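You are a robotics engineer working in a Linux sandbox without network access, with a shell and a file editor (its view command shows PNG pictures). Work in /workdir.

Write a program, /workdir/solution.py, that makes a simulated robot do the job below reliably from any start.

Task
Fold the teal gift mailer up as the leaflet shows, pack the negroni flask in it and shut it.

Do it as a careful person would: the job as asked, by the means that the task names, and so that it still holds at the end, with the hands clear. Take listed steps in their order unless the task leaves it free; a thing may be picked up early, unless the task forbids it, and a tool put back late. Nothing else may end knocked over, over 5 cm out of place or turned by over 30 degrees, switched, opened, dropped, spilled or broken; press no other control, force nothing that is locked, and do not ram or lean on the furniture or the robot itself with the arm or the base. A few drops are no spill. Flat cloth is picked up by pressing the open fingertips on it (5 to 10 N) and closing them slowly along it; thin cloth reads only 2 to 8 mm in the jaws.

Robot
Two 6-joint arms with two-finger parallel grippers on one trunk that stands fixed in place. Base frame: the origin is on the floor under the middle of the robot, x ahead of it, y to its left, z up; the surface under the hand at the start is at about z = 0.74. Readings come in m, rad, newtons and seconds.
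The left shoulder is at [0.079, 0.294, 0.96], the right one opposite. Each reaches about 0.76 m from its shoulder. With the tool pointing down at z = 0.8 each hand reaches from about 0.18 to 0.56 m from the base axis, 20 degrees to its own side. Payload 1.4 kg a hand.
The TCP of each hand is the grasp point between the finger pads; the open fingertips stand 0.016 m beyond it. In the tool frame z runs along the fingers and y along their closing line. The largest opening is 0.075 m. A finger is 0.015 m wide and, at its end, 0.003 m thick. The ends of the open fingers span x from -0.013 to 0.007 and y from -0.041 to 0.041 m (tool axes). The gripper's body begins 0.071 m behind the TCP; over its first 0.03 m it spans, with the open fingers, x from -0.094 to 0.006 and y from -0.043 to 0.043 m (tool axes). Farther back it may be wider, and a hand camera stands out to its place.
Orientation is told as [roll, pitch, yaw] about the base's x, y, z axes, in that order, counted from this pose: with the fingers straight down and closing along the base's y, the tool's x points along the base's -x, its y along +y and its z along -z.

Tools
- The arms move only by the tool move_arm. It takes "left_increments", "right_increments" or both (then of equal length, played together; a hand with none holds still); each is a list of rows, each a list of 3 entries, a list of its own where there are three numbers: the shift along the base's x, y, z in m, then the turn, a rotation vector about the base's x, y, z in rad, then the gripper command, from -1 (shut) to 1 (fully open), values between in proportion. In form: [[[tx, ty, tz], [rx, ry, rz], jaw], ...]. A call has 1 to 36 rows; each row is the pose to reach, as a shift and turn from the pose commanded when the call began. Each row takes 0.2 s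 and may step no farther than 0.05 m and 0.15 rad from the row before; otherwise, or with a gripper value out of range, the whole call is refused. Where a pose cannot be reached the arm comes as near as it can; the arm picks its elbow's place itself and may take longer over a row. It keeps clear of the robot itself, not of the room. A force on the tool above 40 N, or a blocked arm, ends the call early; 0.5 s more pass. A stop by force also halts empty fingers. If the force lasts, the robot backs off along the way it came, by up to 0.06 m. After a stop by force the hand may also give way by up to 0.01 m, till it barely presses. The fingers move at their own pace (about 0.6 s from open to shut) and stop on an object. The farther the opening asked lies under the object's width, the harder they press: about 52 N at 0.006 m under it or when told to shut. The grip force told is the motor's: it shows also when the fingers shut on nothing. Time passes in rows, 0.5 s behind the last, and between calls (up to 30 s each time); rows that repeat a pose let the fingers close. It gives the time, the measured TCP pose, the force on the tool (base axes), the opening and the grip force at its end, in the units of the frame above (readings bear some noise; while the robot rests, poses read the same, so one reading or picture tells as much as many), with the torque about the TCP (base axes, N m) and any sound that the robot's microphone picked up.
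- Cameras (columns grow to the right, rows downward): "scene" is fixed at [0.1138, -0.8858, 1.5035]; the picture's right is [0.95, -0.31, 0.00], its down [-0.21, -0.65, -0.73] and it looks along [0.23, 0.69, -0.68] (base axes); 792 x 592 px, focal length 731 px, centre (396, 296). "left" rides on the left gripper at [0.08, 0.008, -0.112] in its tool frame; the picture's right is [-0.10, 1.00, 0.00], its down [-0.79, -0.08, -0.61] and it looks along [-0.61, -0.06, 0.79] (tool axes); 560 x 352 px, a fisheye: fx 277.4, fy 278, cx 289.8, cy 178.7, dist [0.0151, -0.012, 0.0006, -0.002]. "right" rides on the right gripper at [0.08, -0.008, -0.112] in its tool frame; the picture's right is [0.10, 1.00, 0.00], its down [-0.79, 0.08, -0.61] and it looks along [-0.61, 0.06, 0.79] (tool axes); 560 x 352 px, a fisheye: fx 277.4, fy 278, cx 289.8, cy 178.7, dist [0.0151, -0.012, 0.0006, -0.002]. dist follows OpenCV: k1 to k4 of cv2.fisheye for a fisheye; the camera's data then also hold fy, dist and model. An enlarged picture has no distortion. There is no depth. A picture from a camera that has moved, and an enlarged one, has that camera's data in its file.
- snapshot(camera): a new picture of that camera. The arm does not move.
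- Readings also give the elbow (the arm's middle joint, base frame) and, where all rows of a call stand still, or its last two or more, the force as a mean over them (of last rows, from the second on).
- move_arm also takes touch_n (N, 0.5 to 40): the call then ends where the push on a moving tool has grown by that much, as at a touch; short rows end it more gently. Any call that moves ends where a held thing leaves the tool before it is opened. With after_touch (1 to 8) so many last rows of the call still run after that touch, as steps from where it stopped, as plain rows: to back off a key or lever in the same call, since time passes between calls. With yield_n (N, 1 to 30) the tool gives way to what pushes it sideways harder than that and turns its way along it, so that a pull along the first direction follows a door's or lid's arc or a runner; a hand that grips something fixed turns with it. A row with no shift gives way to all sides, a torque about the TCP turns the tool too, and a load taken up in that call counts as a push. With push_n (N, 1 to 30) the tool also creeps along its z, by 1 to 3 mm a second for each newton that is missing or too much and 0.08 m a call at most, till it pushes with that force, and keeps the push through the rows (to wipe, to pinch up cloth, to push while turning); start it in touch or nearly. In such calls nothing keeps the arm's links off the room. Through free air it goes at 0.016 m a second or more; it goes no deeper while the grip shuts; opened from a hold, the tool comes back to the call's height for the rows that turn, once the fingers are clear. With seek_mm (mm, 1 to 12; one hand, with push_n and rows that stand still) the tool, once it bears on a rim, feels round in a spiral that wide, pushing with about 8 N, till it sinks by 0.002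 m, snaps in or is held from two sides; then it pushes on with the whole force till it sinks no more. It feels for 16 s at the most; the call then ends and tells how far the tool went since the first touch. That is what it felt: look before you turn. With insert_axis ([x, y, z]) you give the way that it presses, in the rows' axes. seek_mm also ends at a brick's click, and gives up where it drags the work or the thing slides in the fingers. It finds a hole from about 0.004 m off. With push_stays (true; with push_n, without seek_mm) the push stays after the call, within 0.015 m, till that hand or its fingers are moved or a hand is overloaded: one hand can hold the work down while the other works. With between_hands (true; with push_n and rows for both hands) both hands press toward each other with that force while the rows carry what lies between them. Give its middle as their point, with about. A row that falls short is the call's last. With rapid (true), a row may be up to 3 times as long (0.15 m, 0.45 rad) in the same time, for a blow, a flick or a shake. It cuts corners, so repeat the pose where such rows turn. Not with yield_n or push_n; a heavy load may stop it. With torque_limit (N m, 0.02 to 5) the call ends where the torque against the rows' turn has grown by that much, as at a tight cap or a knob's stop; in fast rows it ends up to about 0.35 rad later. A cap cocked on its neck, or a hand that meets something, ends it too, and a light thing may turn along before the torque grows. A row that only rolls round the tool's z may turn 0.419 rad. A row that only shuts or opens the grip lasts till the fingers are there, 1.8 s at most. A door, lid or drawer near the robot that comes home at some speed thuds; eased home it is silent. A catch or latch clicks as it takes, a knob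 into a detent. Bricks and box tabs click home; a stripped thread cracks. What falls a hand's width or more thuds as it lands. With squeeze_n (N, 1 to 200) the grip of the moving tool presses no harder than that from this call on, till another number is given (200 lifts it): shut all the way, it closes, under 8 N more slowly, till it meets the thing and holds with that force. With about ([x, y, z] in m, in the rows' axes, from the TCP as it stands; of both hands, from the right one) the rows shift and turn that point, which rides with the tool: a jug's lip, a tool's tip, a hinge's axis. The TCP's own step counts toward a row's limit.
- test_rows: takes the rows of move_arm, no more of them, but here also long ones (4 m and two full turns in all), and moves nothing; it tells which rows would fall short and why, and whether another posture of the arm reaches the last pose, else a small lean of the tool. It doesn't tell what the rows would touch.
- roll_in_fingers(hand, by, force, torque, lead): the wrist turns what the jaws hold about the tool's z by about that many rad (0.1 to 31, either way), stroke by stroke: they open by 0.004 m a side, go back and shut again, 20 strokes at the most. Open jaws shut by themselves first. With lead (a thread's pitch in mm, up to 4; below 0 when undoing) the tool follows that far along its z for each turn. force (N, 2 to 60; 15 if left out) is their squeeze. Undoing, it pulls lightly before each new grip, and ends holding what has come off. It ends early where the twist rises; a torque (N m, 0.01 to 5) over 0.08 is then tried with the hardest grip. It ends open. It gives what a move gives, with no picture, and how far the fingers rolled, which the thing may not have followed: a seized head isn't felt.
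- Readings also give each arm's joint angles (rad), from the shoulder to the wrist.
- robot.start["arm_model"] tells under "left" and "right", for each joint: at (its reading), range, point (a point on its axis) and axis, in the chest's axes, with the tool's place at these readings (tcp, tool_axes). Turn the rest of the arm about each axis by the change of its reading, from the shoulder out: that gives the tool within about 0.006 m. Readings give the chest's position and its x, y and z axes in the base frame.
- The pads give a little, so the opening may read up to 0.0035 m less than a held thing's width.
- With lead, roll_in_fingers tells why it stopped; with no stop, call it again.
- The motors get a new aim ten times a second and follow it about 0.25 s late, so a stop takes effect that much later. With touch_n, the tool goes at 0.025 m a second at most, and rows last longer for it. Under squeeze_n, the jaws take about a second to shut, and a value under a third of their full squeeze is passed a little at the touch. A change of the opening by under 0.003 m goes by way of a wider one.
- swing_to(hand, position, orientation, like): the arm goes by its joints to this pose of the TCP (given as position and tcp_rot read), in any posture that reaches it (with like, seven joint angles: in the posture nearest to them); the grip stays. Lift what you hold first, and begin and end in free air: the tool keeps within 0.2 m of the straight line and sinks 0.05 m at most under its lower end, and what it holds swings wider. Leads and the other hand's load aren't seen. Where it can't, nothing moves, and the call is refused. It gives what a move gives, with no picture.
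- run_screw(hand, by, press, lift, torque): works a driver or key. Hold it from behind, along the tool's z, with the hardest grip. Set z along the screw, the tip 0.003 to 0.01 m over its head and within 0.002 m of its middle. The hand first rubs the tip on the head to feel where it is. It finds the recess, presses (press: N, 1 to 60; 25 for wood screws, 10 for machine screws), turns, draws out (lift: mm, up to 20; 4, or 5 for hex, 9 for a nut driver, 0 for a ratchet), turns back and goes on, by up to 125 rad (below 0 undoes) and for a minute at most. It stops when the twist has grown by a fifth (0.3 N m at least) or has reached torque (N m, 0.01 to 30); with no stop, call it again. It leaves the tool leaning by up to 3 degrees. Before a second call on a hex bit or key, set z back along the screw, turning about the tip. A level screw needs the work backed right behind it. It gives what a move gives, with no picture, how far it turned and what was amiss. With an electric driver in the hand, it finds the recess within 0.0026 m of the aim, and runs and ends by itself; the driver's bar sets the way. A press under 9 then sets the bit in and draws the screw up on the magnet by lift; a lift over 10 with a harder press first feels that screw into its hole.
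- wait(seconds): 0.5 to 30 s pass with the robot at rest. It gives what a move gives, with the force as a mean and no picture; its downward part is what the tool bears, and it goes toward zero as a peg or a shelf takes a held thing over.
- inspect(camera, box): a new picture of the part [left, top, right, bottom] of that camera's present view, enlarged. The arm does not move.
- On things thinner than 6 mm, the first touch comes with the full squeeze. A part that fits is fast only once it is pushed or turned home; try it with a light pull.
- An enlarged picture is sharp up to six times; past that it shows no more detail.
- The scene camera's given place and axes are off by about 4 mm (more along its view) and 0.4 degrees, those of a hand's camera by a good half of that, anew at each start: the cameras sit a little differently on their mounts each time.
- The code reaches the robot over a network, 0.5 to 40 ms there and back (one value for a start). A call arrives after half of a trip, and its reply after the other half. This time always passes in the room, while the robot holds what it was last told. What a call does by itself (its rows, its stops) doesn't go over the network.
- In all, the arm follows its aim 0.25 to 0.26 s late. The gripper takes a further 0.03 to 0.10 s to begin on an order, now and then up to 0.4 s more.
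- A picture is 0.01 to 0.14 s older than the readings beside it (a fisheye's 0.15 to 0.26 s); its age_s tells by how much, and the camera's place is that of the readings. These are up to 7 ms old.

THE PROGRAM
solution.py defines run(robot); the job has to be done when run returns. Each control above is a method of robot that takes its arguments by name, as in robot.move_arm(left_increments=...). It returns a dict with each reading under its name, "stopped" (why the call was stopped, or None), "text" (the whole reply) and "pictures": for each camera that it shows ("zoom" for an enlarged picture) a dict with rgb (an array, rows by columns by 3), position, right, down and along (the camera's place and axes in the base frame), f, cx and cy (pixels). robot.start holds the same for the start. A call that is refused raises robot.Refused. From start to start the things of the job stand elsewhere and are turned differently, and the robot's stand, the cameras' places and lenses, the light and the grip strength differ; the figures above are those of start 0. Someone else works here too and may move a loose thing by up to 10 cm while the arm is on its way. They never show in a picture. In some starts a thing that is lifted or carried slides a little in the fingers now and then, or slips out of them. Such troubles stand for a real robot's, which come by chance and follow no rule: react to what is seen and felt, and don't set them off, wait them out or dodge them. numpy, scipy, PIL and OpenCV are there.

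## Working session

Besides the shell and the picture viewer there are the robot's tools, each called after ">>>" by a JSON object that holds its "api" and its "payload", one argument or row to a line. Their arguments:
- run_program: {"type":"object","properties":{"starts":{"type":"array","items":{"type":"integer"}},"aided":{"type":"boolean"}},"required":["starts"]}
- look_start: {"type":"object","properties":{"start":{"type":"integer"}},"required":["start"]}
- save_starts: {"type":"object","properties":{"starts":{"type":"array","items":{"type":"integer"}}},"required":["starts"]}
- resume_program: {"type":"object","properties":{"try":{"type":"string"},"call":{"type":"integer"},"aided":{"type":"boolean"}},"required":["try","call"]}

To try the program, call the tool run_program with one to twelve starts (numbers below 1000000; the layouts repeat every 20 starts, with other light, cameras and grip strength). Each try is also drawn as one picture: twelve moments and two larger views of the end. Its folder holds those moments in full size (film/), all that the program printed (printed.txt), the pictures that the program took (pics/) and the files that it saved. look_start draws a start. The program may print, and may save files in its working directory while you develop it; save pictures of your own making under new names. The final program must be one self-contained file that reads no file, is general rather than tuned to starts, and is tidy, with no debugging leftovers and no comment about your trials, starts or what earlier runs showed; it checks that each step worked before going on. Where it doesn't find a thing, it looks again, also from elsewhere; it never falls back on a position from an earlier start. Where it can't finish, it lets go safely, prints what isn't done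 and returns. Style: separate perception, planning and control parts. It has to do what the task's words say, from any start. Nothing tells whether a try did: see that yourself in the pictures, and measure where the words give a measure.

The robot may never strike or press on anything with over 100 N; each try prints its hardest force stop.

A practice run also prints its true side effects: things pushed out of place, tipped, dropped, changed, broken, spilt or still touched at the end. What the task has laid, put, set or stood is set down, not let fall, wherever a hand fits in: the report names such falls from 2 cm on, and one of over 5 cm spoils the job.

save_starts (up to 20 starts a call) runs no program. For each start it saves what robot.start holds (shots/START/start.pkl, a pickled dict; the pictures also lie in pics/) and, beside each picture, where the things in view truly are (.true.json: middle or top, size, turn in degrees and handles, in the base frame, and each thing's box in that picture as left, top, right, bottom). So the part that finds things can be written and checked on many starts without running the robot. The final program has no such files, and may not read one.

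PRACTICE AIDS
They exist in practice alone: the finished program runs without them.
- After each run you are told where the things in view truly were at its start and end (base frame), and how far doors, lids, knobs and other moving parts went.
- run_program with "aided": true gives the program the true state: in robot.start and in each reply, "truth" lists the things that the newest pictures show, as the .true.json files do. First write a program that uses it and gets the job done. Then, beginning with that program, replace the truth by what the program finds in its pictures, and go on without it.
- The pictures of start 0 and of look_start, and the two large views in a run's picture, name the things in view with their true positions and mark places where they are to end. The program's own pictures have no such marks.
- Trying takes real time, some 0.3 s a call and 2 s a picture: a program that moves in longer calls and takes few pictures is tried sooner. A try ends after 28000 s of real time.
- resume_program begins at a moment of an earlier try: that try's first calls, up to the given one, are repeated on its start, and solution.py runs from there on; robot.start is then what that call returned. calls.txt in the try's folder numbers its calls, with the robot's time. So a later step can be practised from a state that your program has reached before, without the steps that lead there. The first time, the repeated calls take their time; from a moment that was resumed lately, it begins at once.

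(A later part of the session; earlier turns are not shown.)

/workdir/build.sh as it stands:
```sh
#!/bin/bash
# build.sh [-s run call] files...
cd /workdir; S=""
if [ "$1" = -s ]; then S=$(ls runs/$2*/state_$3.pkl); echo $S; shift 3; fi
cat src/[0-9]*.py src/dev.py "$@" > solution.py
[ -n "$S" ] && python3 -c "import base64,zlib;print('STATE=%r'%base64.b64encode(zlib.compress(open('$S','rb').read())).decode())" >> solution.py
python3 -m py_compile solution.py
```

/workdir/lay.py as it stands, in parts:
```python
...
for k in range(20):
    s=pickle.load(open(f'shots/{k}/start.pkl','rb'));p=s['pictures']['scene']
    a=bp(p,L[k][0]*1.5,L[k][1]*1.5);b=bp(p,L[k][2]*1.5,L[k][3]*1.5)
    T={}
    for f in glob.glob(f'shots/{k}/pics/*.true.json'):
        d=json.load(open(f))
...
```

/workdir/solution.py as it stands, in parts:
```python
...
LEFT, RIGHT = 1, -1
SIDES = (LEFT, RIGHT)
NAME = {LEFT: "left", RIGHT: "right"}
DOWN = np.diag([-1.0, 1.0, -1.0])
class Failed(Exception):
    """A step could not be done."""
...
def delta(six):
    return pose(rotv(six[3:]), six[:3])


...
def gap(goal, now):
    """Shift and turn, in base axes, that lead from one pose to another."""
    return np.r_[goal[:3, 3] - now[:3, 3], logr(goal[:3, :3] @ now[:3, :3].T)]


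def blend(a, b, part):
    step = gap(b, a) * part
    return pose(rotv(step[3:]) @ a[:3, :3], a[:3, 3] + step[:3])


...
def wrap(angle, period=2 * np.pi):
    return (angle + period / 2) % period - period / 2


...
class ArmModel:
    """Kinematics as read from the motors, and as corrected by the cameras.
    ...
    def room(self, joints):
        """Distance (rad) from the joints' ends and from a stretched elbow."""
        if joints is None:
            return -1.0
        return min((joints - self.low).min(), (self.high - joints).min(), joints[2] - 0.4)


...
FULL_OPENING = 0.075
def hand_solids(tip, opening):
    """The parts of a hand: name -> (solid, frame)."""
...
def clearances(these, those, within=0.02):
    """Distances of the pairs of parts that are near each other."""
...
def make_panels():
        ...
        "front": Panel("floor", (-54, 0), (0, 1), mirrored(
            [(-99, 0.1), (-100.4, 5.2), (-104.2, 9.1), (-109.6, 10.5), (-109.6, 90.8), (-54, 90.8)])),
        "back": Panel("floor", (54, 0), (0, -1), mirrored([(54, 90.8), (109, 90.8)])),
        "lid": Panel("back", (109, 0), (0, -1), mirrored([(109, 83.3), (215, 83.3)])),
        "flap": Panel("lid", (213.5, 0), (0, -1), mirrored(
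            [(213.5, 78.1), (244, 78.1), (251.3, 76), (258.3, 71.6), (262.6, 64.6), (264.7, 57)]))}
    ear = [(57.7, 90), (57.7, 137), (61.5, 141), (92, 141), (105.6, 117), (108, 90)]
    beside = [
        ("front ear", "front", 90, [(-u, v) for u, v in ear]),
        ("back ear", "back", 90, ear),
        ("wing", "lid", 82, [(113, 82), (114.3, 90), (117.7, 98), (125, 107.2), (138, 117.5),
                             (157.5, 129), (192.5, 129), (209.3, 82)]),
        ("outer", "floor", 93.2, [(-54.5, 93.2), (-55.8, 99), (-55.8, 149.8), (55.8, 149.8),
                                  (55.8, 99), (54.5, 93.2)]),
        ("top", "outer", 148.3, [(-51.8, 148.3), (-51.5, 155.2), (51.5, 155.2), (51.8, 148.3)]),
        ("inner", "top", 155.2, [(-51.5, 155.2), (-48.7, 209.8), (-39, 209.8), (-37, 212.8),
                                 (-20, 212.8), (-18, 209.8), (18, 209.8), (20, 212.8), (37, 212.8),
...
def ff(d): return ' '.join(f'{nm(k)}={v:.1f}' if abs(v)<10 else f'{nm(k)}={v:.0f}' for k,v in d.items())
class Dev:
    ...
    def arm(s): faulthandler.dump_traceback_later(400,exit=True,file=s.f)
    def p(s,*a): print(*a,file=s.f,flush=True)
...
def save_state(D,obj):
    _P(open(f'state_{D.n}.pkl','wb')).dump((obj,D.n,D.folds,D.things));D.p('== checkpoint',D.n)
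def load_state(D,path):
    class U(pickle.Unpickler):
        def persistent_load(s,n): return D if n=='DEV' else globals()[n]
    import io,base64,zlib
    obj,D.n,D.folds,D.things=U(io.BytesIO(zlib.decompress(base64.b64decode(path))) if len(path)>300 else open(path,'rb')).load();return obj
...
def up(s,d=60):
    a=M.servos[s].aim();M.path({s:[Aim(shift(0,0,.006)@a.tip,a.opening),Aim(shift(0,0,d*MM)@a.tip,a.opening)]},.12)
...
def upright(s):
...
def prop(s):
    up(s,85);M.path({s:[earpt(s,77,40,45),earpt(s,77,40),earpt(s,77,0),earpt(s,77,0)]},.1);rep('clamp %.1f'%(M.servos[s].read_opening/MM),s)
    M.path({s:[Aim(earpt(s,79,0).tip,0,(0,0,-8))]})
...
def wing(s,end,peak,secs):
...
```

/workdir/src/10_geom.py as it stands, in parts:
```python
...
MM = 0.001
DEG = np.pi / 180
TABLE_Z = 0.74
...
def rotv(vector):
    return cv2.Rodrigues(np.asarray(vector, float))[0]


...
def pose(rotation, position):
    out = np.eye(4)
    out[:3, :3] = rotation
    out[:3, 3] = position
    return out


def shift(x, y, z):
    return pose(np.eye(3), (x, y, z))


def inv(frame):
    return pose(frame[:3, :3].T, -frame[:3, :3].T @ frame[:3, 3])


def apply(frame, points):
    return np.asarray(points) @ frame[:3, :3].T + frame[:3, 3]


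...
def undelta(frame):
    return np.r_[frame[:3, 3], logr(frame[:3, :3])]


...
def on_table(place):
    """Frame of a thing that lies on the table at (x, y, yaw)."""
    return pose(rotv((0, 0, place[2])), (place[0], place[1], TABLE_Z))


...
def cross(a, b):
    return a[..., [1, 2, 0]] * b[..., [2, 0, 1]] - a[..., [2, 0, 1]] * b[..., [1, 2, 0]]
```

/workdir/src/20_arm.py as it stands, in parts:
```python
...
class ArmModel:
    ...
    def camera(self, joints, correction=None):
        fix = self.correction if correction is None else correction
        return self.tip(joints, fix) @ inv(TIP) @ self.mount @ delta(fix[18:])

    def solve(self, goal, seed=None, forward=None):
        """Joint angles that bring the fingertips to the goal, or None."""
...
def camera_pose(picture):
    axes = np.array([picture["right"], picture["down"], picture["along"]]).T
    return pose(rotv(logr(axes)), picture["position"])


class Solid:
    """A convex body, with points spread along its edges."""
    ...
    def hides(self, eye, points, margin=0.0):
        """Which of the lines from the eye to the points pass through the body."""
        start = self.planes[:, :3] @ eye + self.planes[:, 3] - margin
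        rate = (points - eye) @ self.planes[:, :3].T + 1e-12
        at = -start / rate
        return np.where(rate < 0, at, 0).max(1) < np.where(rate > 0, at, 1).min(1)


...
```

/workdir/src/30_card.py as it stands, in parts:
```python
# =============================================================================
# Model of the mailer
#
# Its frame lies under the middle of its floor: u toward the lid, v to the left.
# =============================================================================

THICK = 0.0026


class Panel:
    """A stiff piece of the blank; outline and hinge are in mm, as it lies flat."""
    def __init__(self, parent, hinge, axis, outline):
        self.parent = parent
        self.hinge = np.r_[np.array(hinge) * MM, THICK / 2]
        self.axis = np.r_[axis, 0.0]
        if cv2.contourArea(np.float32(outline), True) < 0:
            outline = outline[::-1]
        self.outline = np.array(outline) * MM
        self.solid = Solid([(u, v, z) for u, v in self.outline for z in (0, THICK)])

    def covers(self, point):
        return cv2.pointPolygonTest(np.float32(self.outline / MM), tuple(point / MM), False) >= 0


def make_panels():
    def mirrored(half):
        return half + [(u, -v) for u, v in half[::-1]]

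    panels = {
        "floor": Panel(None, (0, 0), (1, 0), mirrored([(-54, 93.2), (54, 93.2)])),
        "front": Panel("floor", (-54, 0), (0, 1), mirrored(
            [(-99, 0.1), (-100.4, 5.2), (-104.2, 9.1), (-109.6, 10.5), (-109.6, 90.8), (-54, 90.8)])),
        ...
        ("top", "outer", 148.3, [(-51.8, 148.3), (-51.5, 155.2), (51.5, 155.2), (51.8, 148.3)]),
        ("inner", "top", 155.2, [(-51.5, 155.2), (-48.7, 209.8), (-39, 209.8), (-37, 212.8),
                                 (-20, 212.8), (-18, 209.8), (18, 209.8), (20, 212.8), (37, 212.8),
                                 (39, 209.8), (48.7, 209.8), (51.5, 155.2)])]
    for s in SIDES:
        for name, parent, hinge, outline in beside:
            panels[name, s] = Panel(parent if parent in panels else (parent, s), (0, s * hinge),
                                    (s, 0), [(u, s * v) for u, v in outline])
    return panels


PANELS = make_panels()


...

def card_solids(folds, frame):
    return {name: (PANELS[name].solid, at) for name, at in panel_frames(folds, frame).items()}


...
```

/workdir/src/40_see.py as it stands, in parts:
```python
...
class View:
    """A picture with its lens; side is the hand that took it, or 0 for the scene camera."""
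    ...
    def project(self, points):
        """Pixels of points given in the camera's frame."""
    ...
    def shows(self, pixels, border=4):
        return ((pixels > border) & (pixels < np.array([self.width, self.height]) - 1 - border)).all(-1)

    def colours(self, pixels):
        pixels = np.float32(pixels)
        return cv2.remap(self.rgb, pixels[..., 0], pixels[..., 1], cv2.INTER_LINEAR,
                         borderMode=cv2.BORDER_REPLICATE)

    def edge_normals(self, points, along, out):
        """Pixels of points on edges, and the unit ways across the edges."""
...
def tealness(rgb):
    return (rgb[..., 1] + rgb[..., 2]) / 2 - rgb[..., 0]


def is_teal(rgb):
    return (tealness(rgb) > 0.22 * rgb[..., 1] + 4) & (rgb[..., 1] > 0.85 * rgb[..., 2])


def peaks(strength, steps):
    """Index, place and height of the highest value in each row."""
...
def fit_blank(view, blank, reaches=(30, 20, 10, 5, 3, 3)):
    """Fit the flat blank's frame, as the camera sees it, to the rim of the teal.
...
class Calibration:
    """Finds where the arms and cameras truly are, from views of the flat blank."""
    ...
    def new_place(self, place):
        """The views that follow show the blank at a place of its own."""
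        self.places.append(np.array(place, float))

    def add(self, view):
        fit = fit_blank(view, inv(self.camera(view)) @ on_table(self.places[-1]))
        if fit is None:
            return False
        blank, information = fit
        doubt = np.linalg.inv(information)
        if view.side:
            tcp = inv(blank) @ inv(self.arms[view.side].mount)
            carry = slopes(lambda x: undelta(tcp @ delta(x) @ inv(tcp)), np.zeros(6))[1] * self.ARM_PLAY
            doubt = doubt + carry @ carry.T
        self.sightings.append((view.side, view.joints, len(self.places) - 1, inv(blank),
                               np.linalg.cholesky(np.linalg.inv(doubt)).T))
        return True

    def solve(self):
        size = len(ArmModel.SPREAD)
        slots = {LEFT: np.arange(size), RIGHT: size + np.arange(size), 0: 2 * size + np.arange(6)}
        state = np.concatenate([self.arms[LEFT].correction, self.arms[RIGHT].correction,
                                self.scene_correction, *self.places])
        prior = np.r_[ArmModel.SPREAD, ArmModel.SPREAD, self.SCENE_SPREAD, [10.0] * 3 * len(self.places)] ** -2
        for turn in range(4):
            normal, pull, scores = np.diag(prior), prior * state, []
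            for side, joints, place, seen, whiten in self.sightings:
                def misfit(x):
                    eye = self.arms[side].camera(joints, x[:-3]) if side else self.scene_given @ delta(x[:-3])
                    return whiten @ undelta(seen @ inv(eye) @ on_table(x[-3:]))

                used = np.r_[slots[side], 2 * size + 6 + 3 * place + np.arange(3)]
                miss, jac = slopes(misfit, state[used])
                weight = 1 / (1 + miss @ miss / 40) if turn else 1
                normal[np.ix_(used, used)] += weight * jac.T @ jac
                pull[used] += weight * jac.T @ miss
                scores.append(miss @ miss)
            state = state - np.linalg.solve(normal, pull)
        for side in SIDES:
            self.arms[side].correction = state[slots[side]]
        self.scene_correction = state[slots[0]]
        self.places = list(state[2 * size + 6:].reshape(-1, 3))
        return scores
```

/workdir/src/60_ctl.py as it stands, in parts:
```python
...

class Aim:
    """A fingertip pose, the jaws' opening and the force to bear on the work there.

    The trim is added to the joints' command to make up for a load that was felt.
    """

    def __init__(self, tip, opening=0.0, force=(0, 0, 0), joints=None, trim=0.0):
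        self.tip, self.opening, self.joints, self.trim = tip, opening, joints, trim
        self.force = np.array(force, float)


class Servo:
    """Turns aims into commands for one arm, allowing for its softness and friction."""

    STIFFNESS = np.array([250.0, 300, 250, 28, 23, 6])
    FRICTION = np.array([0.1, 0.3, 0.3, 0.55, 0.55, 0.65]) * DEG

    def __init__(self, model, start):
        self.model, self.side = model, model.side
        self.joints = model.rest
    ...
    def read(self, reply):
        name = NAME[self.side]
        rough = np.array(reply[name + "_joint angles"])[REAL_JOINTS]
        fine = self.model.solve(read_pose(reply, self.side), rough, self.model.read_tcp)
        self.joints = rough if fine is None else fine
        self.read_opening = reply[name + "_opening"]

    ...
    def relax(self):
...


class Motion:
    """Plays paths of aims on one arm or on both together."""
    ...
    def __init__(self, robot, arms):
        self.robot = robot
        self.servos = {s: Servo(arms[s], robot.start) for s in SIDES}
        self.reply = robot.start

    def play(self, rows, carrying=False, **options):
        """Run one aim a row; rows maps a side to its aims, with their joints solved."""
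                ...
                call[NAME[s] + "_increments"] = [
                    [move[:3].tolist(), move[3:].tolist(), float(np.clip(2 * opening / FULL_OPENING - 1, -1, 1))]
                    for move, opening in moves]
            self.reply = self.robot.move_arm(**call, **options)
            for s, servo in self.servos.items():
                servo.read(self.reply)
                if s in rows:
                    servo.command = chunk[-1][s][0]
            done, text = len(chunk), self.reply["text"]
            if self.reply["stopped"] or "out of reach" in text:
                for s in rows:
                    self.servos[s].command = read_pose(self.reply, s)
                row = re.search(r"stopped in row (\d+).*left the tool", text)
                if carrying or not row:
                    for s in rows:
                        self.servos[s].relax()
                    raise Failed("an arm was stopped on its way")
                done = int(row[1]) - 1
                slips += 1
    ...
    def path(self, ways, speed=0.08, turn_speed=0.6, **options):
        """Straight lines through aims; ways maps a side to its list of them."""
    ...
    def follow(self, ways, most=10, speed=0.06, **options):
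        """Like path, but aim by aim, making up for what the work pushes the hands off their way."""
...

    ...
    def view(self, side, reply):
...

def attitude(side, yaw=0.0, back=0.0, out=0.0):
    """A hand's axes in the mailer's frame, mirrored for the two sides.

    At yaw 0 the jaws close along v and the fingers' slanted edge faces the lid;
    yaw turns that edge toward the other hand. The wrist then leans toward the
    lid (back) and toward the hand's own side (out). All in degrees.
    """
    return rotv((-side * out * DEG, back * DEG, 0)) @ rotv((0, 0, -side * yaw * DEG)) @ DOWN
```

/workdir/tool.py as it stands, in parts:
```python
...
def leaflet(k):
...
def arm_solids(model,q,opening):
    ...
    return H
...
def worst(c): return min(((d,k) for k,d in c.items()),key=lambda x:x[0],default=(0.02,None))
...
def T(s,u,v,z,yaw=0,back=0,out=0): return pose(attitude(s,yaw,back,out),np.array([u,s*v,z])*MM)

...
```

View /workdir/pics/m.png

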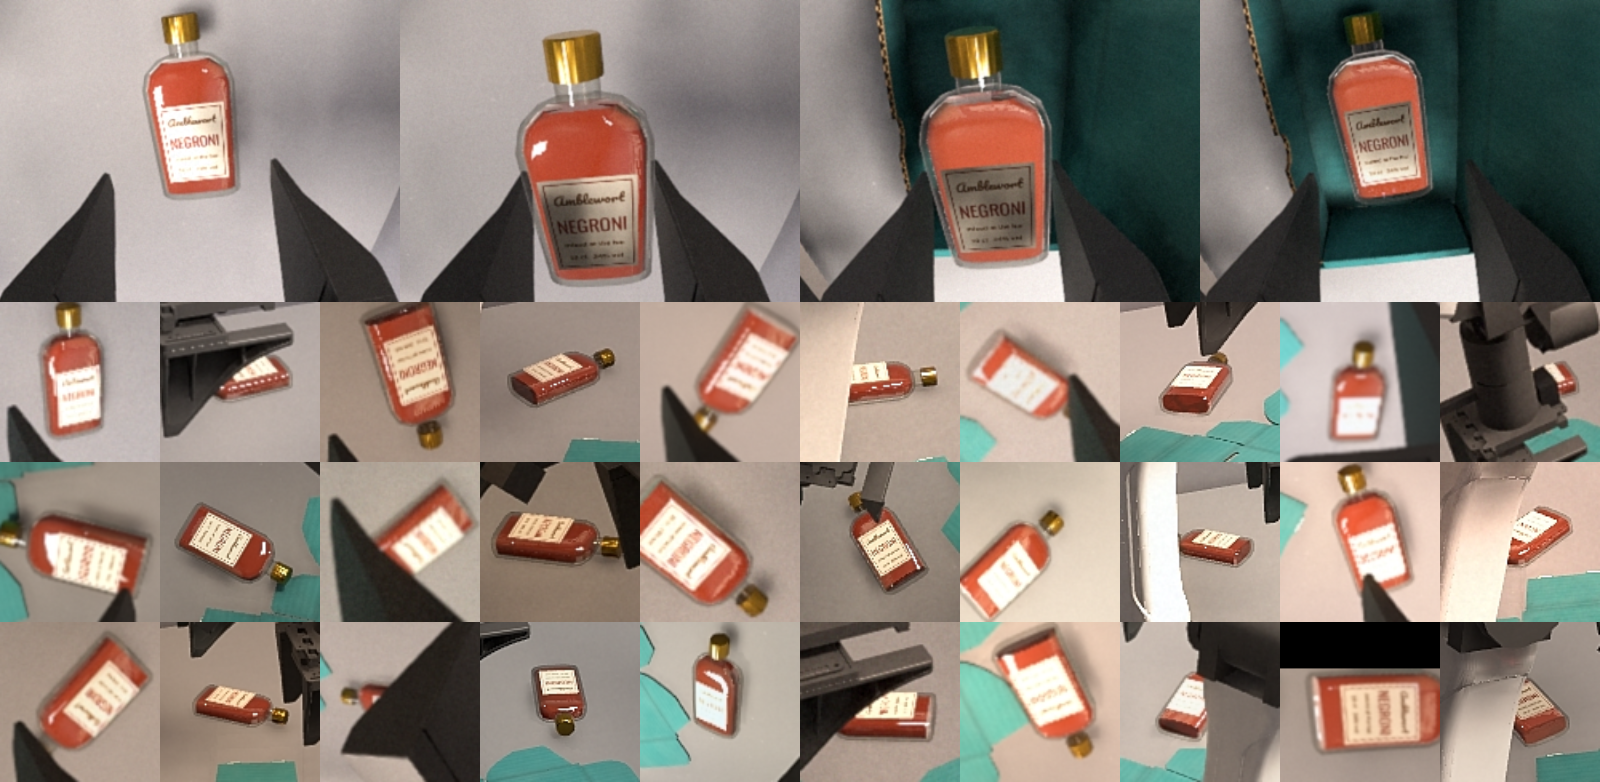

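```bash
cd /workdir && cat > src/45_find.py <<'E'
class Sight:
    """A view together with its camera's true place and the parts that the hands hide."""

    def __init__(self, view, camera, hands=()):
        self.view, self.eye, self.to_camera = view, camera[:3, 3], inv(camera)
        hidden = np.zeros((view.height, view.width), np.uint8)
        for solid, frame in hands:
            points = apply(self.to_camera @ frame, solid.points)
            points = points[points[:, 2] > 0.02]
            if len(points) > 2:
                cv2.fillConvexPoly(hidden, cv2.convexHull(np.int32(view.project(points).clip(-2000, 2000))), 1)
        self.clear = cv2.dilate(hidden, np.ones((11, 11), np.uint8)) == 0
        smooth = cv2.GaussianBlur(view.rgb, (0, 0), 0.7)
        light = smooth.mean(2)
        bright = light > 0.25 * np.percentile(light[self.clear], 80)
        self.teal = np.float32(np.where(is_teal(smooth), 1, np.where(bright, -1, -0.3)) * self.clear)

    def pixels(self, points):
        return self.view.project(apply(self.to_camera, points))

    def sees(self, pixels):
        spot = np.int32(pixels.round()).clip(0, (self.view.width - 1, self.view.height - 1))
        return self.view.shows(pixels) & self.clear[spot[..., 1], spot[..., 0]]

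    def from_above(self, grid, frame):
        """Pixels of the points of a grid that lies in a frame's xy plane."""
        return np.float32(self.pixels(apply(frame, grid.points))).reshape(*grid.shape, 2)


class Grid:
    def __init__(self, x_range, y_range, step):
        self.corner, self.step = np.array([x_range[0], y_range[0]]), step
        x, y = np.meshgrid(np.arange(*x_range, step), np.arange(*y_range, step))
        self.shape, self.points = x.shape, np.c_[x.ravel(), y.ravel(), np.zeros(x.size)]

    def spot(self, cell):
        return self.corner + np.asarray(cell) * self.step


def find_blank(sights):
    """Rough place of the flat blank anywhere before the robot, or None."""
    grid = Grid((-0.05, 0.95), (-0.6, 0.65), 0.006)
    teal = sum(cv2.remap(np.maximum(sight.teal, -0.5), sight.from_above(grid, shift(0, 0, TABLE_Z)), None,
                         cv2.INTER_LINEAR) for sight in sights)
    best, place, half = 0.025 / grid.step ** 2, None, int(0.28 / grid.step)
    for yaw in np.arange(-180, 180, 4) * DEG:
        shape = np.zeros((2 * half + 1,) * 2, np.float32)
        for panel in PANELS.values():
            outline = panel.outline @ rotv((0, 0, yaw))[:2, :2].T / grid.step + half
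            cv2.fillPoly(shape, [np.int32(outline.round())], 1)
        _, score, _, cell = cv2.minMaxLoc(cv2.filter2D(teal, -1, shape, borderType=cv2.BORDER_CONSTANT))
        if score > best:
            best, place = score, np.r_[grid.spot(cell), yaw]
    return place


def find_flask(sight, ground=shift(0.42, 0.1, TABLE_Z), span=(0.32, 0.5)):
    """Frame under the middle of the flask's body, with x toward its cap; or None.

    The flask is sought lying on the xy plane of the frame `ground`, within the span.
    """
    grid = Grid((-span[0], span[0]), (-span[1], span[1]), 0.0015)
    pixels = sight.from_above(grid, ground @ shift(0, 0, FLASK_HEIGHT / 2))
    r, g, b = np.moveaxis(sight.view.colours(pixels) * sight.view.shows(pixels, 0)[..., None], 2, 0)
    red = (r > 1.8 * g + 8) & (g < 2.2 * b + 10)
    gold = grid.spot(np.argwhere((g > 1.7 * b + 6) & (r < 1.8 * g) & (r > 0.8 * g))[:, ::-1])
    count, labels = cv2.connectedComponents(cv2.dilate(np.uint8(red), np.ones((25, 25), np.uint8)))
    best, found = 0.0008 / grid.step ** 2, None
    for label in range(1, count):
        cells = np.float32(np.argwhere(red & (labels == label))[:, ::-1])
        middle, size, angle = cv2.minAreaRect(cells)
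        width, length = np.sort(size) * grid.step
        if len(cells) > best and 0.04 < width < 0.085 and 0.075 < length < 0.125:
            yaw = (angle + 90 * (size[1] > size[0])) * DEG
            along, across = ((gold - grid.spot(middle)) @ rotv((0, 0, yaw))[:2, :2]).T
            cap = (np.abs(np.abs(along) - 0.068) < 0.018) & (np.abs(across) < 0.025)
            vote = np.sign(along[cap]).sum()
            if abs(vote) > 25:
                best = len(cells)
                found = ground @ pose(rotv((0, 0, yaw + np.pi * (vote < 0))), np.r_[grid.spot(middle), 0])
    return found


class MailerFit:
    """Finds the place and the folds of the partly folded mailer in the hands' views."""

    def __init__(self, sights):
        self.sights = sights

    def coverage(self, mailer):
        """Teal pixels within the mailer's outline, less the others there."""
        frames = mailer.panel_frames()
        points = np.vstack([apply(frames[name], panel.border) for name, panel in PANELS.items()])
        ends = np.cumsum([len(panel.border) for panel in PANELS.values()])[:-1]
        total = 0.0
        for sight in self.sights:
            mask = np.zeros(sight.teal.shape, np.uint8)
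            for outline in np.split(np.int32(sight.pixels(points).clip(-2000, 2000) * 8), ends):
                cv2.fillPoly(mask, [outline], 1, shift=3)
            total += cv2.mean(sight.teal, mask)[0] * cv2.countNonZero(mask)
        return total

    def slide(self, mailer, steps):
        """Move the mailer over the table to where it covers the teal best."""
        best = self.coverage(mailer)
        for step in steps:
            for _ in range(8):
                before = best
                for move in np.vstack([np.eye(3), -np.eye(3)]) * step * (1, 1, 7):
                    trial = Mailer(mailer.place + move, mailer.folds)
                    score = self.coverage(trial)
                    if score > best:
                        best, mailer = score, trial
                if best == before:
                    break
        return best, mailer

    def edges(self, sight, mailer, names):
        """The points of these panels' edges at which the teal should be seen to end.

        Gives for each its panel, its place on it, its pixel and the way out of the teal.
        """
        frames, parts = mailer.panel_frames(), []
        for name in names:
            panel, frame = PANELS[name], frames[name]
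            eye = apply(inv(frame), sight.eye)
            local = panel.edge + (0, 0, THICK * (eye[2] > THICK / 2))
            ray = eye - local
            cut_shows = panel.cut & ((ray * panel.out).sum(1) > 0.3 * np.linalg.norm(ray, axis=1))
            faces = np.abs(ray[:, 2]) > 0.08 * np.linalg.norm(ray, axis=1)
            turn = frame[:3, :3].T
            parts.append((np.full(len(local), ORDER[name]), local, apply(frame, local), panel.out @ turn,
                          panel.out[:, [1, 0, 2]] * (-1, 1, 0) @ turn, cut_shows, faces))
        owner, local, points, out, along, cut_shows, usable = (np.concatenate(part) for part in zip(*parts))
        turn = sight.to_camera[:3, :3].T
        pixels, normals = sight.view.edge_normals(apply(sight.to_camera, points), along @ turn, out @ turn)
        aside = cross(along, points - sight.eye)
        aside *= (np.sign((aside * out).sum(1)) / (np.linalg.norm(aside, axis=1) + 1e-9))[:, None]
        beyond = sight.eye + 4 * (points + 0.0035 * aside - sight.eye)
        backed = np.zeros(len(points), bool)
        for name, panel in PANELS.items():
            back = inv(frames[name])
            eye, other = apply(back, sight.eye), owner != ORDER[name]
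            usable &= ~(other & panel.solid.hides(eye, apply(back, points), -0.0003))
            backed |= other & panel.solid.hides(eye, apply(back, beyond))
        usable &= sight.sees(pixels) & (cut_shows | ~backed)
        return owner[usable], local[usable], pixels[usable], normals[usable]

    @staticmethod
    def teal_ends(sight, pixels, normals, reach):
        """How far along each normal the teal ends, and whether it does so within reach."""
        if not len(pixels):
            return np.zeros(0), np.zeros(0, bool)
        steps = np.arange(-reach - 4, reach + 4.1, 0.5)
        strip = sum(sight.view.colours((pixels + k * normals[:, ::-1] * (1, -1))[:, None]
                                       + normals[:, None] * steps[:, None]) for k in (-1.5, 0, 1.5)) / 3
        strip = cv2.GaussianBlur(strip, (5, 1), 1.0)
        teal = tealness(strip)
        share = teal / (strip.mean(2) + 8)
        inside = np.roll(share, 4, 1)
        ends = (inside > 0.25) & (np.roll(share, -3, 1) < 0.6 * inside)
        drop = np.roll(teal, 2, 1) - np.roll(teal, -2, 1)
        _, offset, height = peaks((drop * cv2.dilate(np.uint8(ends), np.ones((1, 3))))[:, 8:-8], steps[8:-8])
        return offset, height > 4

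    def support(self, mailer, names):
        """Points of these panels' edges that the pictures bear out, less those that they don't."""
        total = 0.0
        for sight in self.sights:
            offset, found = self.teal_ends(sight, *self.edges(sight, mailer, names)[2:], 3)
            total += (found * (1.5 - np.abs(offset) / 4) - 0.4).sum()
        return total

    def scan(self, mailer, crease):
        """The mailer with this crease at the angle that suits the pictures best."""
        names = [name for name in PANELS if crease in LINEAGE[name]]
        return max((mailer.folded({crease: angle}) for angle in np.arange(-15.0, 115, 5)),
                   key=lambda trial: self.coverage(trial) / 60 + self.support(trial, names))

    def refine(self, mailer, reaches=(8, 5, 3, 3)):
        """Fit place and folds to the edges; also gives the share of the edges that agree."""
        start = np.r_[mailer.place, [mailer.folds[name] * DEG for name in CREASES]]
        state, prior = start, np.r_[0.02, 0.02, 0.2, [1.5 * DEG] * len(CREASES)] ** -2
        for reach in reaches:
            frames = np.array(list(mailer.panel_frames().values()))
            rows, misses, count = [], [], 1
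            for sight in self.sights:
                owner, local, pixels, normals = self.edges(sight, mailer, PANELS)
                offset, found = self.teal_ends(sight, pixels, normals, reach)
                points = np.einsum("nij,nj->ni", frames[owner, :3, :3], local) + frames[owner, :3, 3]
                rate = np.array([((sight.pixels(points + 1e-5 * way) - pixels) * normals).sum(1)
                                 for way in np.eye(3)]).T / 1e-5
                columns = [rate[:, 0], rate[:, 1], cross(points - frames[0, :3, 3], rate)[:, 2]]
                for name in CREASES:
                    frame, panel = frames[ORDER[name]], PANELS[name]
                    carried = np.array([name in LINEAGE[other] for other in PANELS])[owner]
                    columns.append(cross(points - apply(frame, panel.hinge), rate)
                                   @ (frame[:3, :3] @ panel.axis) * carried)
                rows.append(np.array(columns).T[found])
                misses.append(offset[found])
                count += len(found)
            jac, miss, step = np.vstack(rows), np.concatenate(misses), np.zeros(len(state))
            for scale in (reach, reach / 2, reach / 3, reach / 3):
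                weight = 0.5 / (1 + ((miss - jac @ step) / scale) ** 2)
                step = np.linalg.solve(jac.T @ (jac * weight[:, None]) + np.diag(prior),
                                       jac.T @ (weight * miss) - prior * (state - start))
            state = state + step
            mailer = Mailer(state[:3], dict(zip(CREASES, state[3:] / DEG)))
        return mailer, (np.abs(miss - jac @ step) < 1.5).sum() / count

    def find(self, guesses, doubtful):
        """The best of the guesses, fitted; the doubtful creases may stand at any angle."""
        mailer = max((self.slide(guess, (0.016, 0.008, 0.004, 0.002)) for guess in guesses),
                     key=lambda result: result[0])[1]
        mailer, agreement = self.refine(mailer)
        for _ in range(2 * bool(doubtful)):
            for crease in doubtful:
                mailer = self.scan(mailer, crease)
            mailer, agreement = self.refine(mailer)
        return mailer, agreement


E
python3 - <<'E'
s=open('src/30_card.py').read()
s=s.replace('''        self.solid = Solid([(u, v, z) for u, v in self.outline for z in (0, THICK)])

''','''        self.solid = Solid([(u, v, z) for u, v in self.outline for z in (0, THICK)])
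        border, edge, out = [], [], []
        for a, b in zip(self.outline, np.roll(self.outline, -1, 0)):
            length = np.linalg.norm(b - a)
            border += [np.r_[point, THICK / 2] for point in np.linspace(a, b, int(length / 0.03) + 2)[:-1]]
            if length > 0.006 and max(abs(a[1]), abs(b[1])) < 0.211:
                count = int(length / 0.004)
                edge += [np.r_[a + (i + 0.5) / count * (b - a), 0] for i in range(count)]
                out += [np.r_[b[1] - a[1], a[0] - b[0], 0] / length] * count
        self.border, self.edge, self.out = np.array(border), np.array(edge), np.array(out)
        self.cut = np.ones(len(edge), bool)

''')
s=s.replace('''    def covers(self, point):
        return cv2.pointPolygonTest(np.float32(self.outline / MM), tuple(point / MM), False) >= 0
''','''    def borders_on(self, other, within):
        """Which points of the edge have the other panel just beyond them in the flat blank."""
        return np.array([cv2.pointPolygonTest(np.float32(other.outline / MM), tuple(point[:2] / MM), False) >= 0
                         for point in self.edge + within * self.out])
''')
s=s.replace('''    return panels


PANELS = make_panels()
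''','''    for panel in list(panels.values())[1:]:
        parent = panels[panel.parent]
        panel.cut &= ~panel.borders_on(parent, 0.002)
        parent.cut &= ~parent.borders_on(panel, 0.002)
    return panels


def lineage(name):
    return [name] + lineage(PANELS[name].parent) if name else []


def flat_rim():
    """Points round the flat blank, each with the way out of it."""
    free = {panel: ~np.any([panel.borders_on(other, 0.006) for other in PANELS.values()], 0)
            for panel in PANELS.values()}
    return (np.vstack([panel.edge[rim] for panel, rim in free.items()]) + (0, 0, THICK),
            np.vstack([panel.out[rim] for panel, rim in free.items()]))


PANELS = make_panels()
ORDER = {name: i for i, name in enumerate(PANELS)}
CREASES = list(PANELS)[1:]
LINEAGE = {name: lineage(name) for name in PANELS}
RIM, RIM_OUT = flat_rim()
''')
s=s[:s.index('def card_solids')]+'''class Mailer:
    """Where the mailer lies, and how far each crease is folded."""

    def __init__(self, place, folds=()):
        self.place = np.array(place, float)
        self.folds = {**dict.fromkeys(CREASES, 0.0), **dict(folds)}
        self.frame = on_table(self.place)

    def folded(self, folds):
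        return Mailer(self.place, {**self.folds, **folds})

    def panel_frames(self):
        return panel_frames(self.folds, self.frame)

    def solids(self):
        return {name: (PANELS[name].solid, frame) for name, frame in self.panel_frames().items()}


'''
s=s.replace("THICK = 0.0026\n","THICK = 0.0026\nFLASK_WIDTH, FLASK_HEIGHT = 0.057, 0.027\nFLASK_FOOT, FLASK_CAP = -0.048, 0.077\n").replace("# Model of the mailer","# Model of the mailer and the flask").replace("# Its frame","# The mailer's frame")
open('src/30_card.py','w').write(s)
E
cat > t3.py <<'E'
import glob,json
for _f in sorted(glob.glob('src/[1-4]*.py')): exec(open(_f).read())
np.set_printoptions(precision=0,suppress=True,linewidth=200)
for i in range(20):
    st=pickle.load(open(f'shots/{i}/start.pkl','rb'));T={}
    for f in glob.glob(f'shots/{i}/pics/*.true.json'):
        j=json.load(open(f));j=j if isinstance(j,list) else j['things']
        for t in j: T[t['name']]=t
    m=T['teal gift mailer'];m=np.r_[m['centre'][:2],(m['yaw']+90)*DEG];f=T['negroni flask'];F=on_table((*f['centre'][:2],f['yaw']*DEG))
    S=[Sight(View(st['pictures'][c],0),camera_pose(st['pictures'][c])) for c in('scene','left','right')];t=time.time()
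    e=lambda p:None if p is None else (p-m)*(1e3,1e3,1/DEG)
    g=lambda p:None if p is None else undelta(inv(F)@p)[[0,1,5]]*(1e3,1e3,1/DEG)
    print(i,*[e(find_blank(s)) for s in(S,S[:1],S[1:2],S[2:])],'|',*[g(find_flask(s)) for s in S],round(time.time()-t,1))
E
timeout 280 python3 t3.py
```

```text
0 [-4.  2.  0.] [-4.  2.  0.] [  8. -28.   4.] [ 2. 50. -4.] | None [-8. -2. 91.] [ 89. -70.  83.] 1.2
1 [8. 8. 2.] [14. 20. -2.] [14.  8.  2.] [-10.   8.   2.] | [-13.   3.  88.] [-13.  -9.  95.] [-27. -22.  96.] 1.1
2 [-5.  6.  0.] [1. 6. 0.] [-35.  36.  -4.] [-29.   0.   0.] | None [-11. -20.  84.] [ 12. -36.  96.] 1.1
3 [-1. 11. -1.] [-1. 11. -1.] [-19.  -1.  -5.] [11. 17. -1.] | [ -5. -15.  94.] None [-3. 24. 89.] 1.1
4 [ 3. -8. -1.] [ 3. -8. -1.] [15. -8. -1.] [-33.  -2.  -1.] | None None [-45.  45.  65.] 1.1
5 [ 0. -6.  3.] [-6.  6. -1.] [ 12. -30.   3.] [-6.  0. -1.] | [  8. -14.  89.] [-9. -4. 93.] None 1.0
6 [ 5. -2.  2.] [-1. 10.  2.] [17. -2.  2.] [-1. -8.  2.] | None None [ 16. -16.  95.] 1.0
7 [11. -3.  1.] [11. -3.  1.] [ 35. -45.   5.] [17. 33.  5.] | [ 3. -6. 91.] [ 20. -15.  93.] [-42.  26.  94.] 1.0
8 [ 13. -25.   4.] [ 7. -1.  0.] [ 13. -37.   0.] [  7. -37.   8.] | None [ -6. -41.  89.] [-60. -19.  98.] 1.1
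9 [-5.  4. -1.] [ 7. 10. -1.] [-23.  10.  -1.] [ 1. -8.  3.] | None [ 9. -6. 88.] [ -3. -19.  85.] 1.1
10 [ 2. -4.  0.] [ -4. -10.   0.] [ 8. -4.  0.] [-10. -16.   4.] | None None [ 31. -22.  96.] 1.0
11 [-2.  1.  1.] [-2.  7.  1.] [ -8. -23.  -3.] [-2.  1.  1.] | [ -1. -25.  87.] None None 1.1
12 [-13.   2.   0.] [-13. -10.   0.] [-43.  14.  -4.] [11.  8.  0.] | None None [ 18. -14.  92.] 1.0
13 [7. 7. 1.] [7. 7. 1.] [-5. 13.  1.] [19. 13. -3.] | None [-11.  -8.  93.] [-1. 19. 88.] 0.9
14 [-4. 12. -2.] [ 2.  6. -2.] [-28.  30.  -6.] [-4. 12. -2.] | None [ 7. 18. 87.] None 1.0
15 [ 0.  4. -2.] [ 0.  4. -2.] [ 0.  4. -2.] [-6. -2. -2.] | None [12. -9. 87.] None 1.0
16 [3. 4. 0.] [ 3. 10.  0.] [27. -2.  4.] [-27. -32.   0.] | [ 15. -17.  89.] None None 1.0
17 [1. 4. 0.] [1. 4. 0.] [ 19. -20.  -4.] [25. 22.  0.] | None None None 1.0
18 [-2.  6.  1.] [-2.  6.  1.] [10. 24.  1.] [-14.  -6.   5.] | [-6. -7. 87.] None [-23. -29.  92.] 1.0
19 [-5. -3.  1.] None [ -5. -15.   1.] [-17.   3.  -3.] | None None None 0.9
```

```bash
cd /workdir && python3 - <<'E'
s=open('src/60_ctl.py').read()
a=s.index('class Aim:');b=s.index('class Servo:');s=s[:a]+s[b:]
s=s[:s.index('def attitude')]
s=s.replace("        self.reply = robot.start\n","        self.reply = robot.start\n        self.clicks = 0\n")
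s=s.replace('''            done, text = len(chunk), self.reply["text"]
''','''            done, text = len(chunk), self.reply["text"]
            self.clicks += text.count("click")
''')
open('src/60_ctl.py','w').write(s)
E
cat > src/50_plan.py <<'E'
# =============================================================================
# Planning
#
# Aims are laid out in the mailer's frame, in mm and degrees, with v counted
# toward the side of the hand that does the work.
# =============================================================================

class Aim:
    """A fingertip pose, the jaws' opening and the force to bear on the work there.

    The trim is added to the joints' command to make up for a load that was felt.
    """

    def __init__(self, tip, opening=0.0, force=(0, 0, 0), joints=None, trim=0.0):
        self.tip, self.opening, self.joints, self.trim = tip, opening, joints, trim
        self.force = np.array(force, float)

    def moved(self, frame):
        return Aim(frame @ self.tip, self.opening, frame[:3, :3] @ self.force)

    def pressing(self, newtons):
        return Aim(self.tip, self.opening, (0, 0, -newtons))


def attitude(side, yaw=0.0, back=0.0, out=0.0):
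    """A hand's axes, mirrored for the two sides.

    At yaw 0 the jaws close along v and the fingers' slanted edge faces the lid;
    yaw turns that edge toward the other hand. The wrist then leans toward the
    lid (back) and toward the hand's own side (out).
    """
    return rotv((-side * out * DEG, back * DEG, 0)) @ rotv((0, 0, -side * yaw * DEG)) @ DOWN


def aim(side, u, v, z, lean=(0, 0, 0), opening=0, force=(0, 0, 0)):
    return Aim(pose(attitude(side, *lean), np.array([u, side * v, z]) * MM), opening * MM,
               np.array(force) * (1, side, 1))


def unit(degrees):
    return np.array([np.cos(degrees * DEG), np.sin(degrees * DEG)])


def leeway(arm, aims):
    """The least room that the joints keep along a run of aims in the base frame."""
    joints, least = None, np.inf
    for a, b in zip(aims[:1] + aims, aims):
        for part in (0.25, 0.5, 0.75, 1):
            joints = arm.solve(blend(a.tip, b.tip, part), joints)
            least = min(least, arm.room(joints))
            if least < 0:
                return least
    return least


# Where the arms have the best reach for each kind of work: (x, y, yaw) of the mailer.
FLAT_PLACE = np.array([0.40, 0.05, 0])
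WALL_PLACE = np.array([0.378, 0.05, 0])
EAR_PLACE = {LEFT: np.array([0.37, 0.05, 0]), RIGHT: np.array([0.375, 0.10, -18 * DEG])}
ROLL_PLACE = {LEFT: np.array([0.37, 0.05, 0]), RIGHT: np.array([0.365, 0.11, -5 * DEG])}
LID_PLACE = np.array([0.38, 0.07, 0])
FLASK_SPOT = (0.40, 0.44)
TOWARD = {"front": -1, "back": 1}


def lookout(side):
    return aim(side, -80, 140, 135, (0, -10, 10), 75)


def aside(side):
    return aim(side, -70, 255, 150, (0, -10, 10), 75)


def calibration_aims(side):
    return [aim(side, *spot, lean, 75) for spot, lean in (
        ((40, 110, 140), (0, 0, 10)), ((40, 110, 120), (70, 0, 20)), ((-20, 115, 130), (130, -10, 15)),
        ((50, 80, 80), (20, 15, 35)), ((70, 90, 90), (-40, 0, 10)), ((20, 115, 90), (40, -25, 10)))]


def hold_down(side, u, v, lean, newtons):
    """The way of a hand that comes to press on the floor of the mailer."""
    return [aim(side, u - 10, v + 30, 90, lean), aim(side, u, v, 14, lean), aim(side, u, v, 4, lean),
            aim(side, u, v, 4, lean).pressing(newtons)]


def drag_touch(side, yaw, z):
    """A fingertip on the flat blank, the two hands standing at a yaw to it."""
    return aim(side, 0, 80, z, (0, -3, 10)).moved(pose(rotv((0, 0, yaw)), (0.02, 0, 0)))


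def pad_at(side, u, v, z, back=0, force=(0, 0, 0)):
    """Half-open jaws with the outer pad's edge at v and its lowest corner at z."""
    goal = aim(side, u, v, z, (0, back, 12), 30, force)
    turn = goal.tip[:3, :3]
    lowest = min((turn @ (x, side * y, 0))[2] for x in (-5, 4) for y in (15, 17))
    return goal.moved(shift(*-np.r_[(turn @ (0, side * 15, 0))[:2], lowest] * MM))


def pry_ear(wall):
    """Aims of a pad that pushes on the end of a flat ear and so levers it up."""
    def at(angle, beyond, z, newtons=0):
        v, height = (90, z) + (51 + beyond) * unit(angle)
        return pad_at(LEFT, TOWARD[wall] * 76, v, height, 0, (0, *-newtons * unit(angle)))
    return at


def side_wall_point(outer, bend, along, z=1.3):
    """(v, z) on an inner wall; bend is its angle to the outer wall."""
    return (93.2, z) + 55.1 * unit(outer) + 6.9 * unit(outer + bend / 2) + along * unit(outer + bend)


def pry_side(side):
    """Aims of a pad that pushes on the end of a flat inner wall and so levers it up."""
    def at(bend, beyond, z, newtons=0):
        outer = min(bend / 10, 4)
        return pad_at(side, -2, *side_wall_point(outer, bend, 54.6 + beyond, z), -8 - bend / 7,
                      (0, *-newtons * unit(outer + bend)))
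    return at


def under_ear(wall, reach, angle):
    return aim(LEFT, TOWARD[wall] * 76, *((79.4, 10.6) + reach * unit(angle)), (0, 0, 45), 30)


def fork_ear(wall, angle, ear, slant, reach, height, opening, above=0):
    """Jaws astride a wall's left ear, slanted in the ear's plane toward the wall's top."""
    frame = panel_frames({wall: angle, (wall + " ear", LEFT): ear})[wall + " ear", LEFT]
    along, closing = -np.r_[unit(slant)[::-1] * (TOWARD[wall], 1), 0], np.array([0, 0, -1.0])
    spot = np.array([TOWARD[wall] * (54 + height), 90 + reach, 1.3 + above]) * MM
    return Aim(frame @ pose(np.c_[cross(closing, along), closing, along], spot), opening * MM)


class WallStroke:
    """Raising a wall by its left ear.

    Each key holds the wall's angle, the ear's, the fingers' slant, and the shift
    and turn of the mailer from WALL_PLACE that keep the wrist within its range.
    """

    GRIP = {"front": (14, 27), "back": (20, 25)}
    RISE = {"front": [(0, 50, 20, 22, 0), (50, 42, 20, 14, 0), (95, 10, 20, 2, 0), (95, 5, 68, -10, 0),
                      (130, 0, 68, -25, 0)],
            "back": [(0, 48, 10, -10, 0), (50, 42, 10, -20, 0), (92, 12, 22, -8, -3), (100, 5, 38, -3, -5),
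                     (125, 0, 38, 7, -5), (158, 0, 38, 17, -14)]}
    EASE = {"front": [(95, 0, 68, -10, 0), (72, 0, 68, 0, 0)],
            "back": [(120, 0, 38, 7, -5), (86, 0, 38, -3, 0)]}
    HOLD = {"front": (-30, 30, (90, 0, 25)), "back": (22, 20, (90, -20, 22))}

    def __init__(self, wall, mailer):
        self.wall, self.mailer = wall, mailer

    def fork(self):
        """From under the raised ear to astride it."""
        _, ear, slant = self.RISE[self.wall][0][:3]
        return ([under_ear(self.wall, *key) for key in ((43, 5), (43, 14), (43, 26), (42, 38), (41, 47))]
                + [fork_ear(self.wall, 0, *key, 24, 9) for key in (
                    (50, 3, 30, 24), (ear, slant / 2, 24, 26), (ear, slant, *self.GRIP[self.wall]))])

    def clamp(self):
        return fork_ear(self.wall, *self.RISE[self.wall][0][:3], *self.GRIP[self.wall], 0)

    def at(self, angle, ear, slant, ahead, turn, opening=0, off=0):
        corner = shift(TOWARD[self.wall] * 0.054, 0.1, 0)
        goal = on_table(WALL_PLACE + (ahead * MM, 0, 0)) @ corner @ delta(np.r_[[0] * 5, turn * DEG]) @ inv(corner)
        grip = self.GRIP[self.wall] + 12 * unit(self.RISE[self.wall][0][2]) + (off - 12) * unit(slant)
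        fork = fork_ear(self.wall, angle, ear, slant, *grip, opening).moved(
            inv(self.mailer.frame) @ blend(self.mailer.frame, goal, min(angle / 60, 1)))
        lowest = min(apply(frame, solid.corners)[:, 2].min()
                     for name, (solid, frame) in hand_solids(fork.tip, fork.opening).items() if name[-1] != 0)
        return fork.moved(shift(0, 0, max(0, 0.013 - lowest)))

    def through(self, keys):
        return [self.at(*key) for a, b in zip(keys, keys[1:]) for key in np.linspace(a, b, 5)[1:]]

    def rise(self):
        return self.through(self.RISE[self.wall])

    def ease(self):
        last = self.EASE[self.wall][-1]
        return (self.through(self.RISE[self.wall][-1:] + self.EASE[self.wall])
                + [self.at(*last, 26), self.at(*last, 26, 55)])


def front_push(angle, height=42, before=3.5):
    """A fingertip on the outside of the front wall."""
    u, z = (54, 1.3) + height * unit(angle) + before * unit(angle - 90)
    return aim(LEFT, -u, 45, z, (90, -30, 30))


def front_grip(angle, height, opening, lift=0):
    """Jaws astride the front wall."""
    u, z = (54, lift) + height * unit(angle)
    return aim(LEFT, -u, 28, z, (90, angle - 88, 10), opening)


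def ear_ways(side, wall):
    """A fingertip's ways to an upright ear, round with it, and out again."""
    def at(angle, reach, z, lean):
        tilt = 0.17 if wall == "back" else 0.05
        v, inward = reach * unit(angle)
        return aim(side, TOWARD[wall] * (54 + z * tilt - inward), 90 + v, z + inward * tilt, lean)

    angles = (-8, 25, 55, 85, 108, 124, 128)
    if wall == "back":
        leans = [(15, 0, 57), (20, -15, 55), (45, -28, 47), (75, -28, 40)] + [(90, -25, 37)] * 3
        come = [aim(side, 0, 170, 90, (15, -10, 45)), aim(side, 70, 175, 45, (15, -5, 56)),
                at(-38, 42, 26, leans[0])]
        leave = [aim(side, 24, 85, 30, leans[-1]), aim(side, 20, 130, 35, (90, -15, 37))]
    else:
        leans = [(90, back, 35) for back in (-8, -8, -5, 0, 0, 0, 0)]
        come = [aim(side, -85, 125, 85, (90, -5, 30)), at(-45, 42, 26, (90, -12, 35))]
        leave = [aim(side, -25, 85, 30, leans[-1]), aim(side, -20, 130, 35, leans[-1])]
    return (come, [at(angle, 32, 25, lean) for angle, lean in zip(angles, leans)],
            leave + [aim(side, -12, 135, 88, (90, -3, 30))])


def roll_push(side, outer, bend, along, out, opening=0):
    """The inner finger on the outside of an inner wall."""
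    goal = aim(side, -18, *(side_wall_point(outer, bend, along) + 3 * unit(outer + bend - 90)),
               (0, -22, out), opening)
    return Aim(goal.tip @ shift(0, side * goal.opening / 2, 0), goal.opening)


def roll_pinch(side, z, opening):
    """Jaws astride a rolled side wall, the outer one close to it."""
    return aim(side, -18, min(89.8, 95.5 - opening / 2), z, (0, -22, 0), opening)


def back_prop(side, angle, opening, above=0):
    """Jaws astride a folded back ear, by which they set the back wall's angle."""
    u, z = (54 - 0.3 * above, 1.3 + above) + 34 * unit(angle) + 30 * unit(angle + 90)
    return aim(side, u, 91, z, (0, 55 - angle, 0), opening)


UPRIGHT = panel_frames({"back": 90})


def riding(panel, folds):
    """How a panel has moved from where it is when back wall, lid and flap stand upright."""
    return panel_frames(folds)[panel] @ inv(UPRIGHT[panel])


def wing_pinch(side, angle, opening, off=0, above=0):
    v, z = (114, 124 + above) + off * unit(40)
    return aim(side, 54, v, z, (90, 0, 50), opening).moved(
        riding(("wing", side), {"back": 87, "lid": 2, ("wing", side): angle}))


def wing_stop(side, v=96.5, z=28):
    """A fingertip beside the mailer, which keeps it from turning with the far wing."""
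    return aim(side, -42, v, z, (15, -10, 52))


def wing_turn(side, mailer, keys):
    """Both hands' ways through keys of (wing's angle, share of the mailer's turn against it)."""
    turned = LID_PLACE + (0.008, 0.015 * (side - 1), (4 - 12 * side) * DEG)
    ways = {side: [], -side: []}
    for angle, part in keys:
        frame = inv(mailer.frame) @ blend(mailer.frame, on_table(turned), part)
        ways[side].append(wing_pinch(side, angle, 0).moved(frame))
        ways[-side].append(wing_stop(-side).moved(frame))
    return ways
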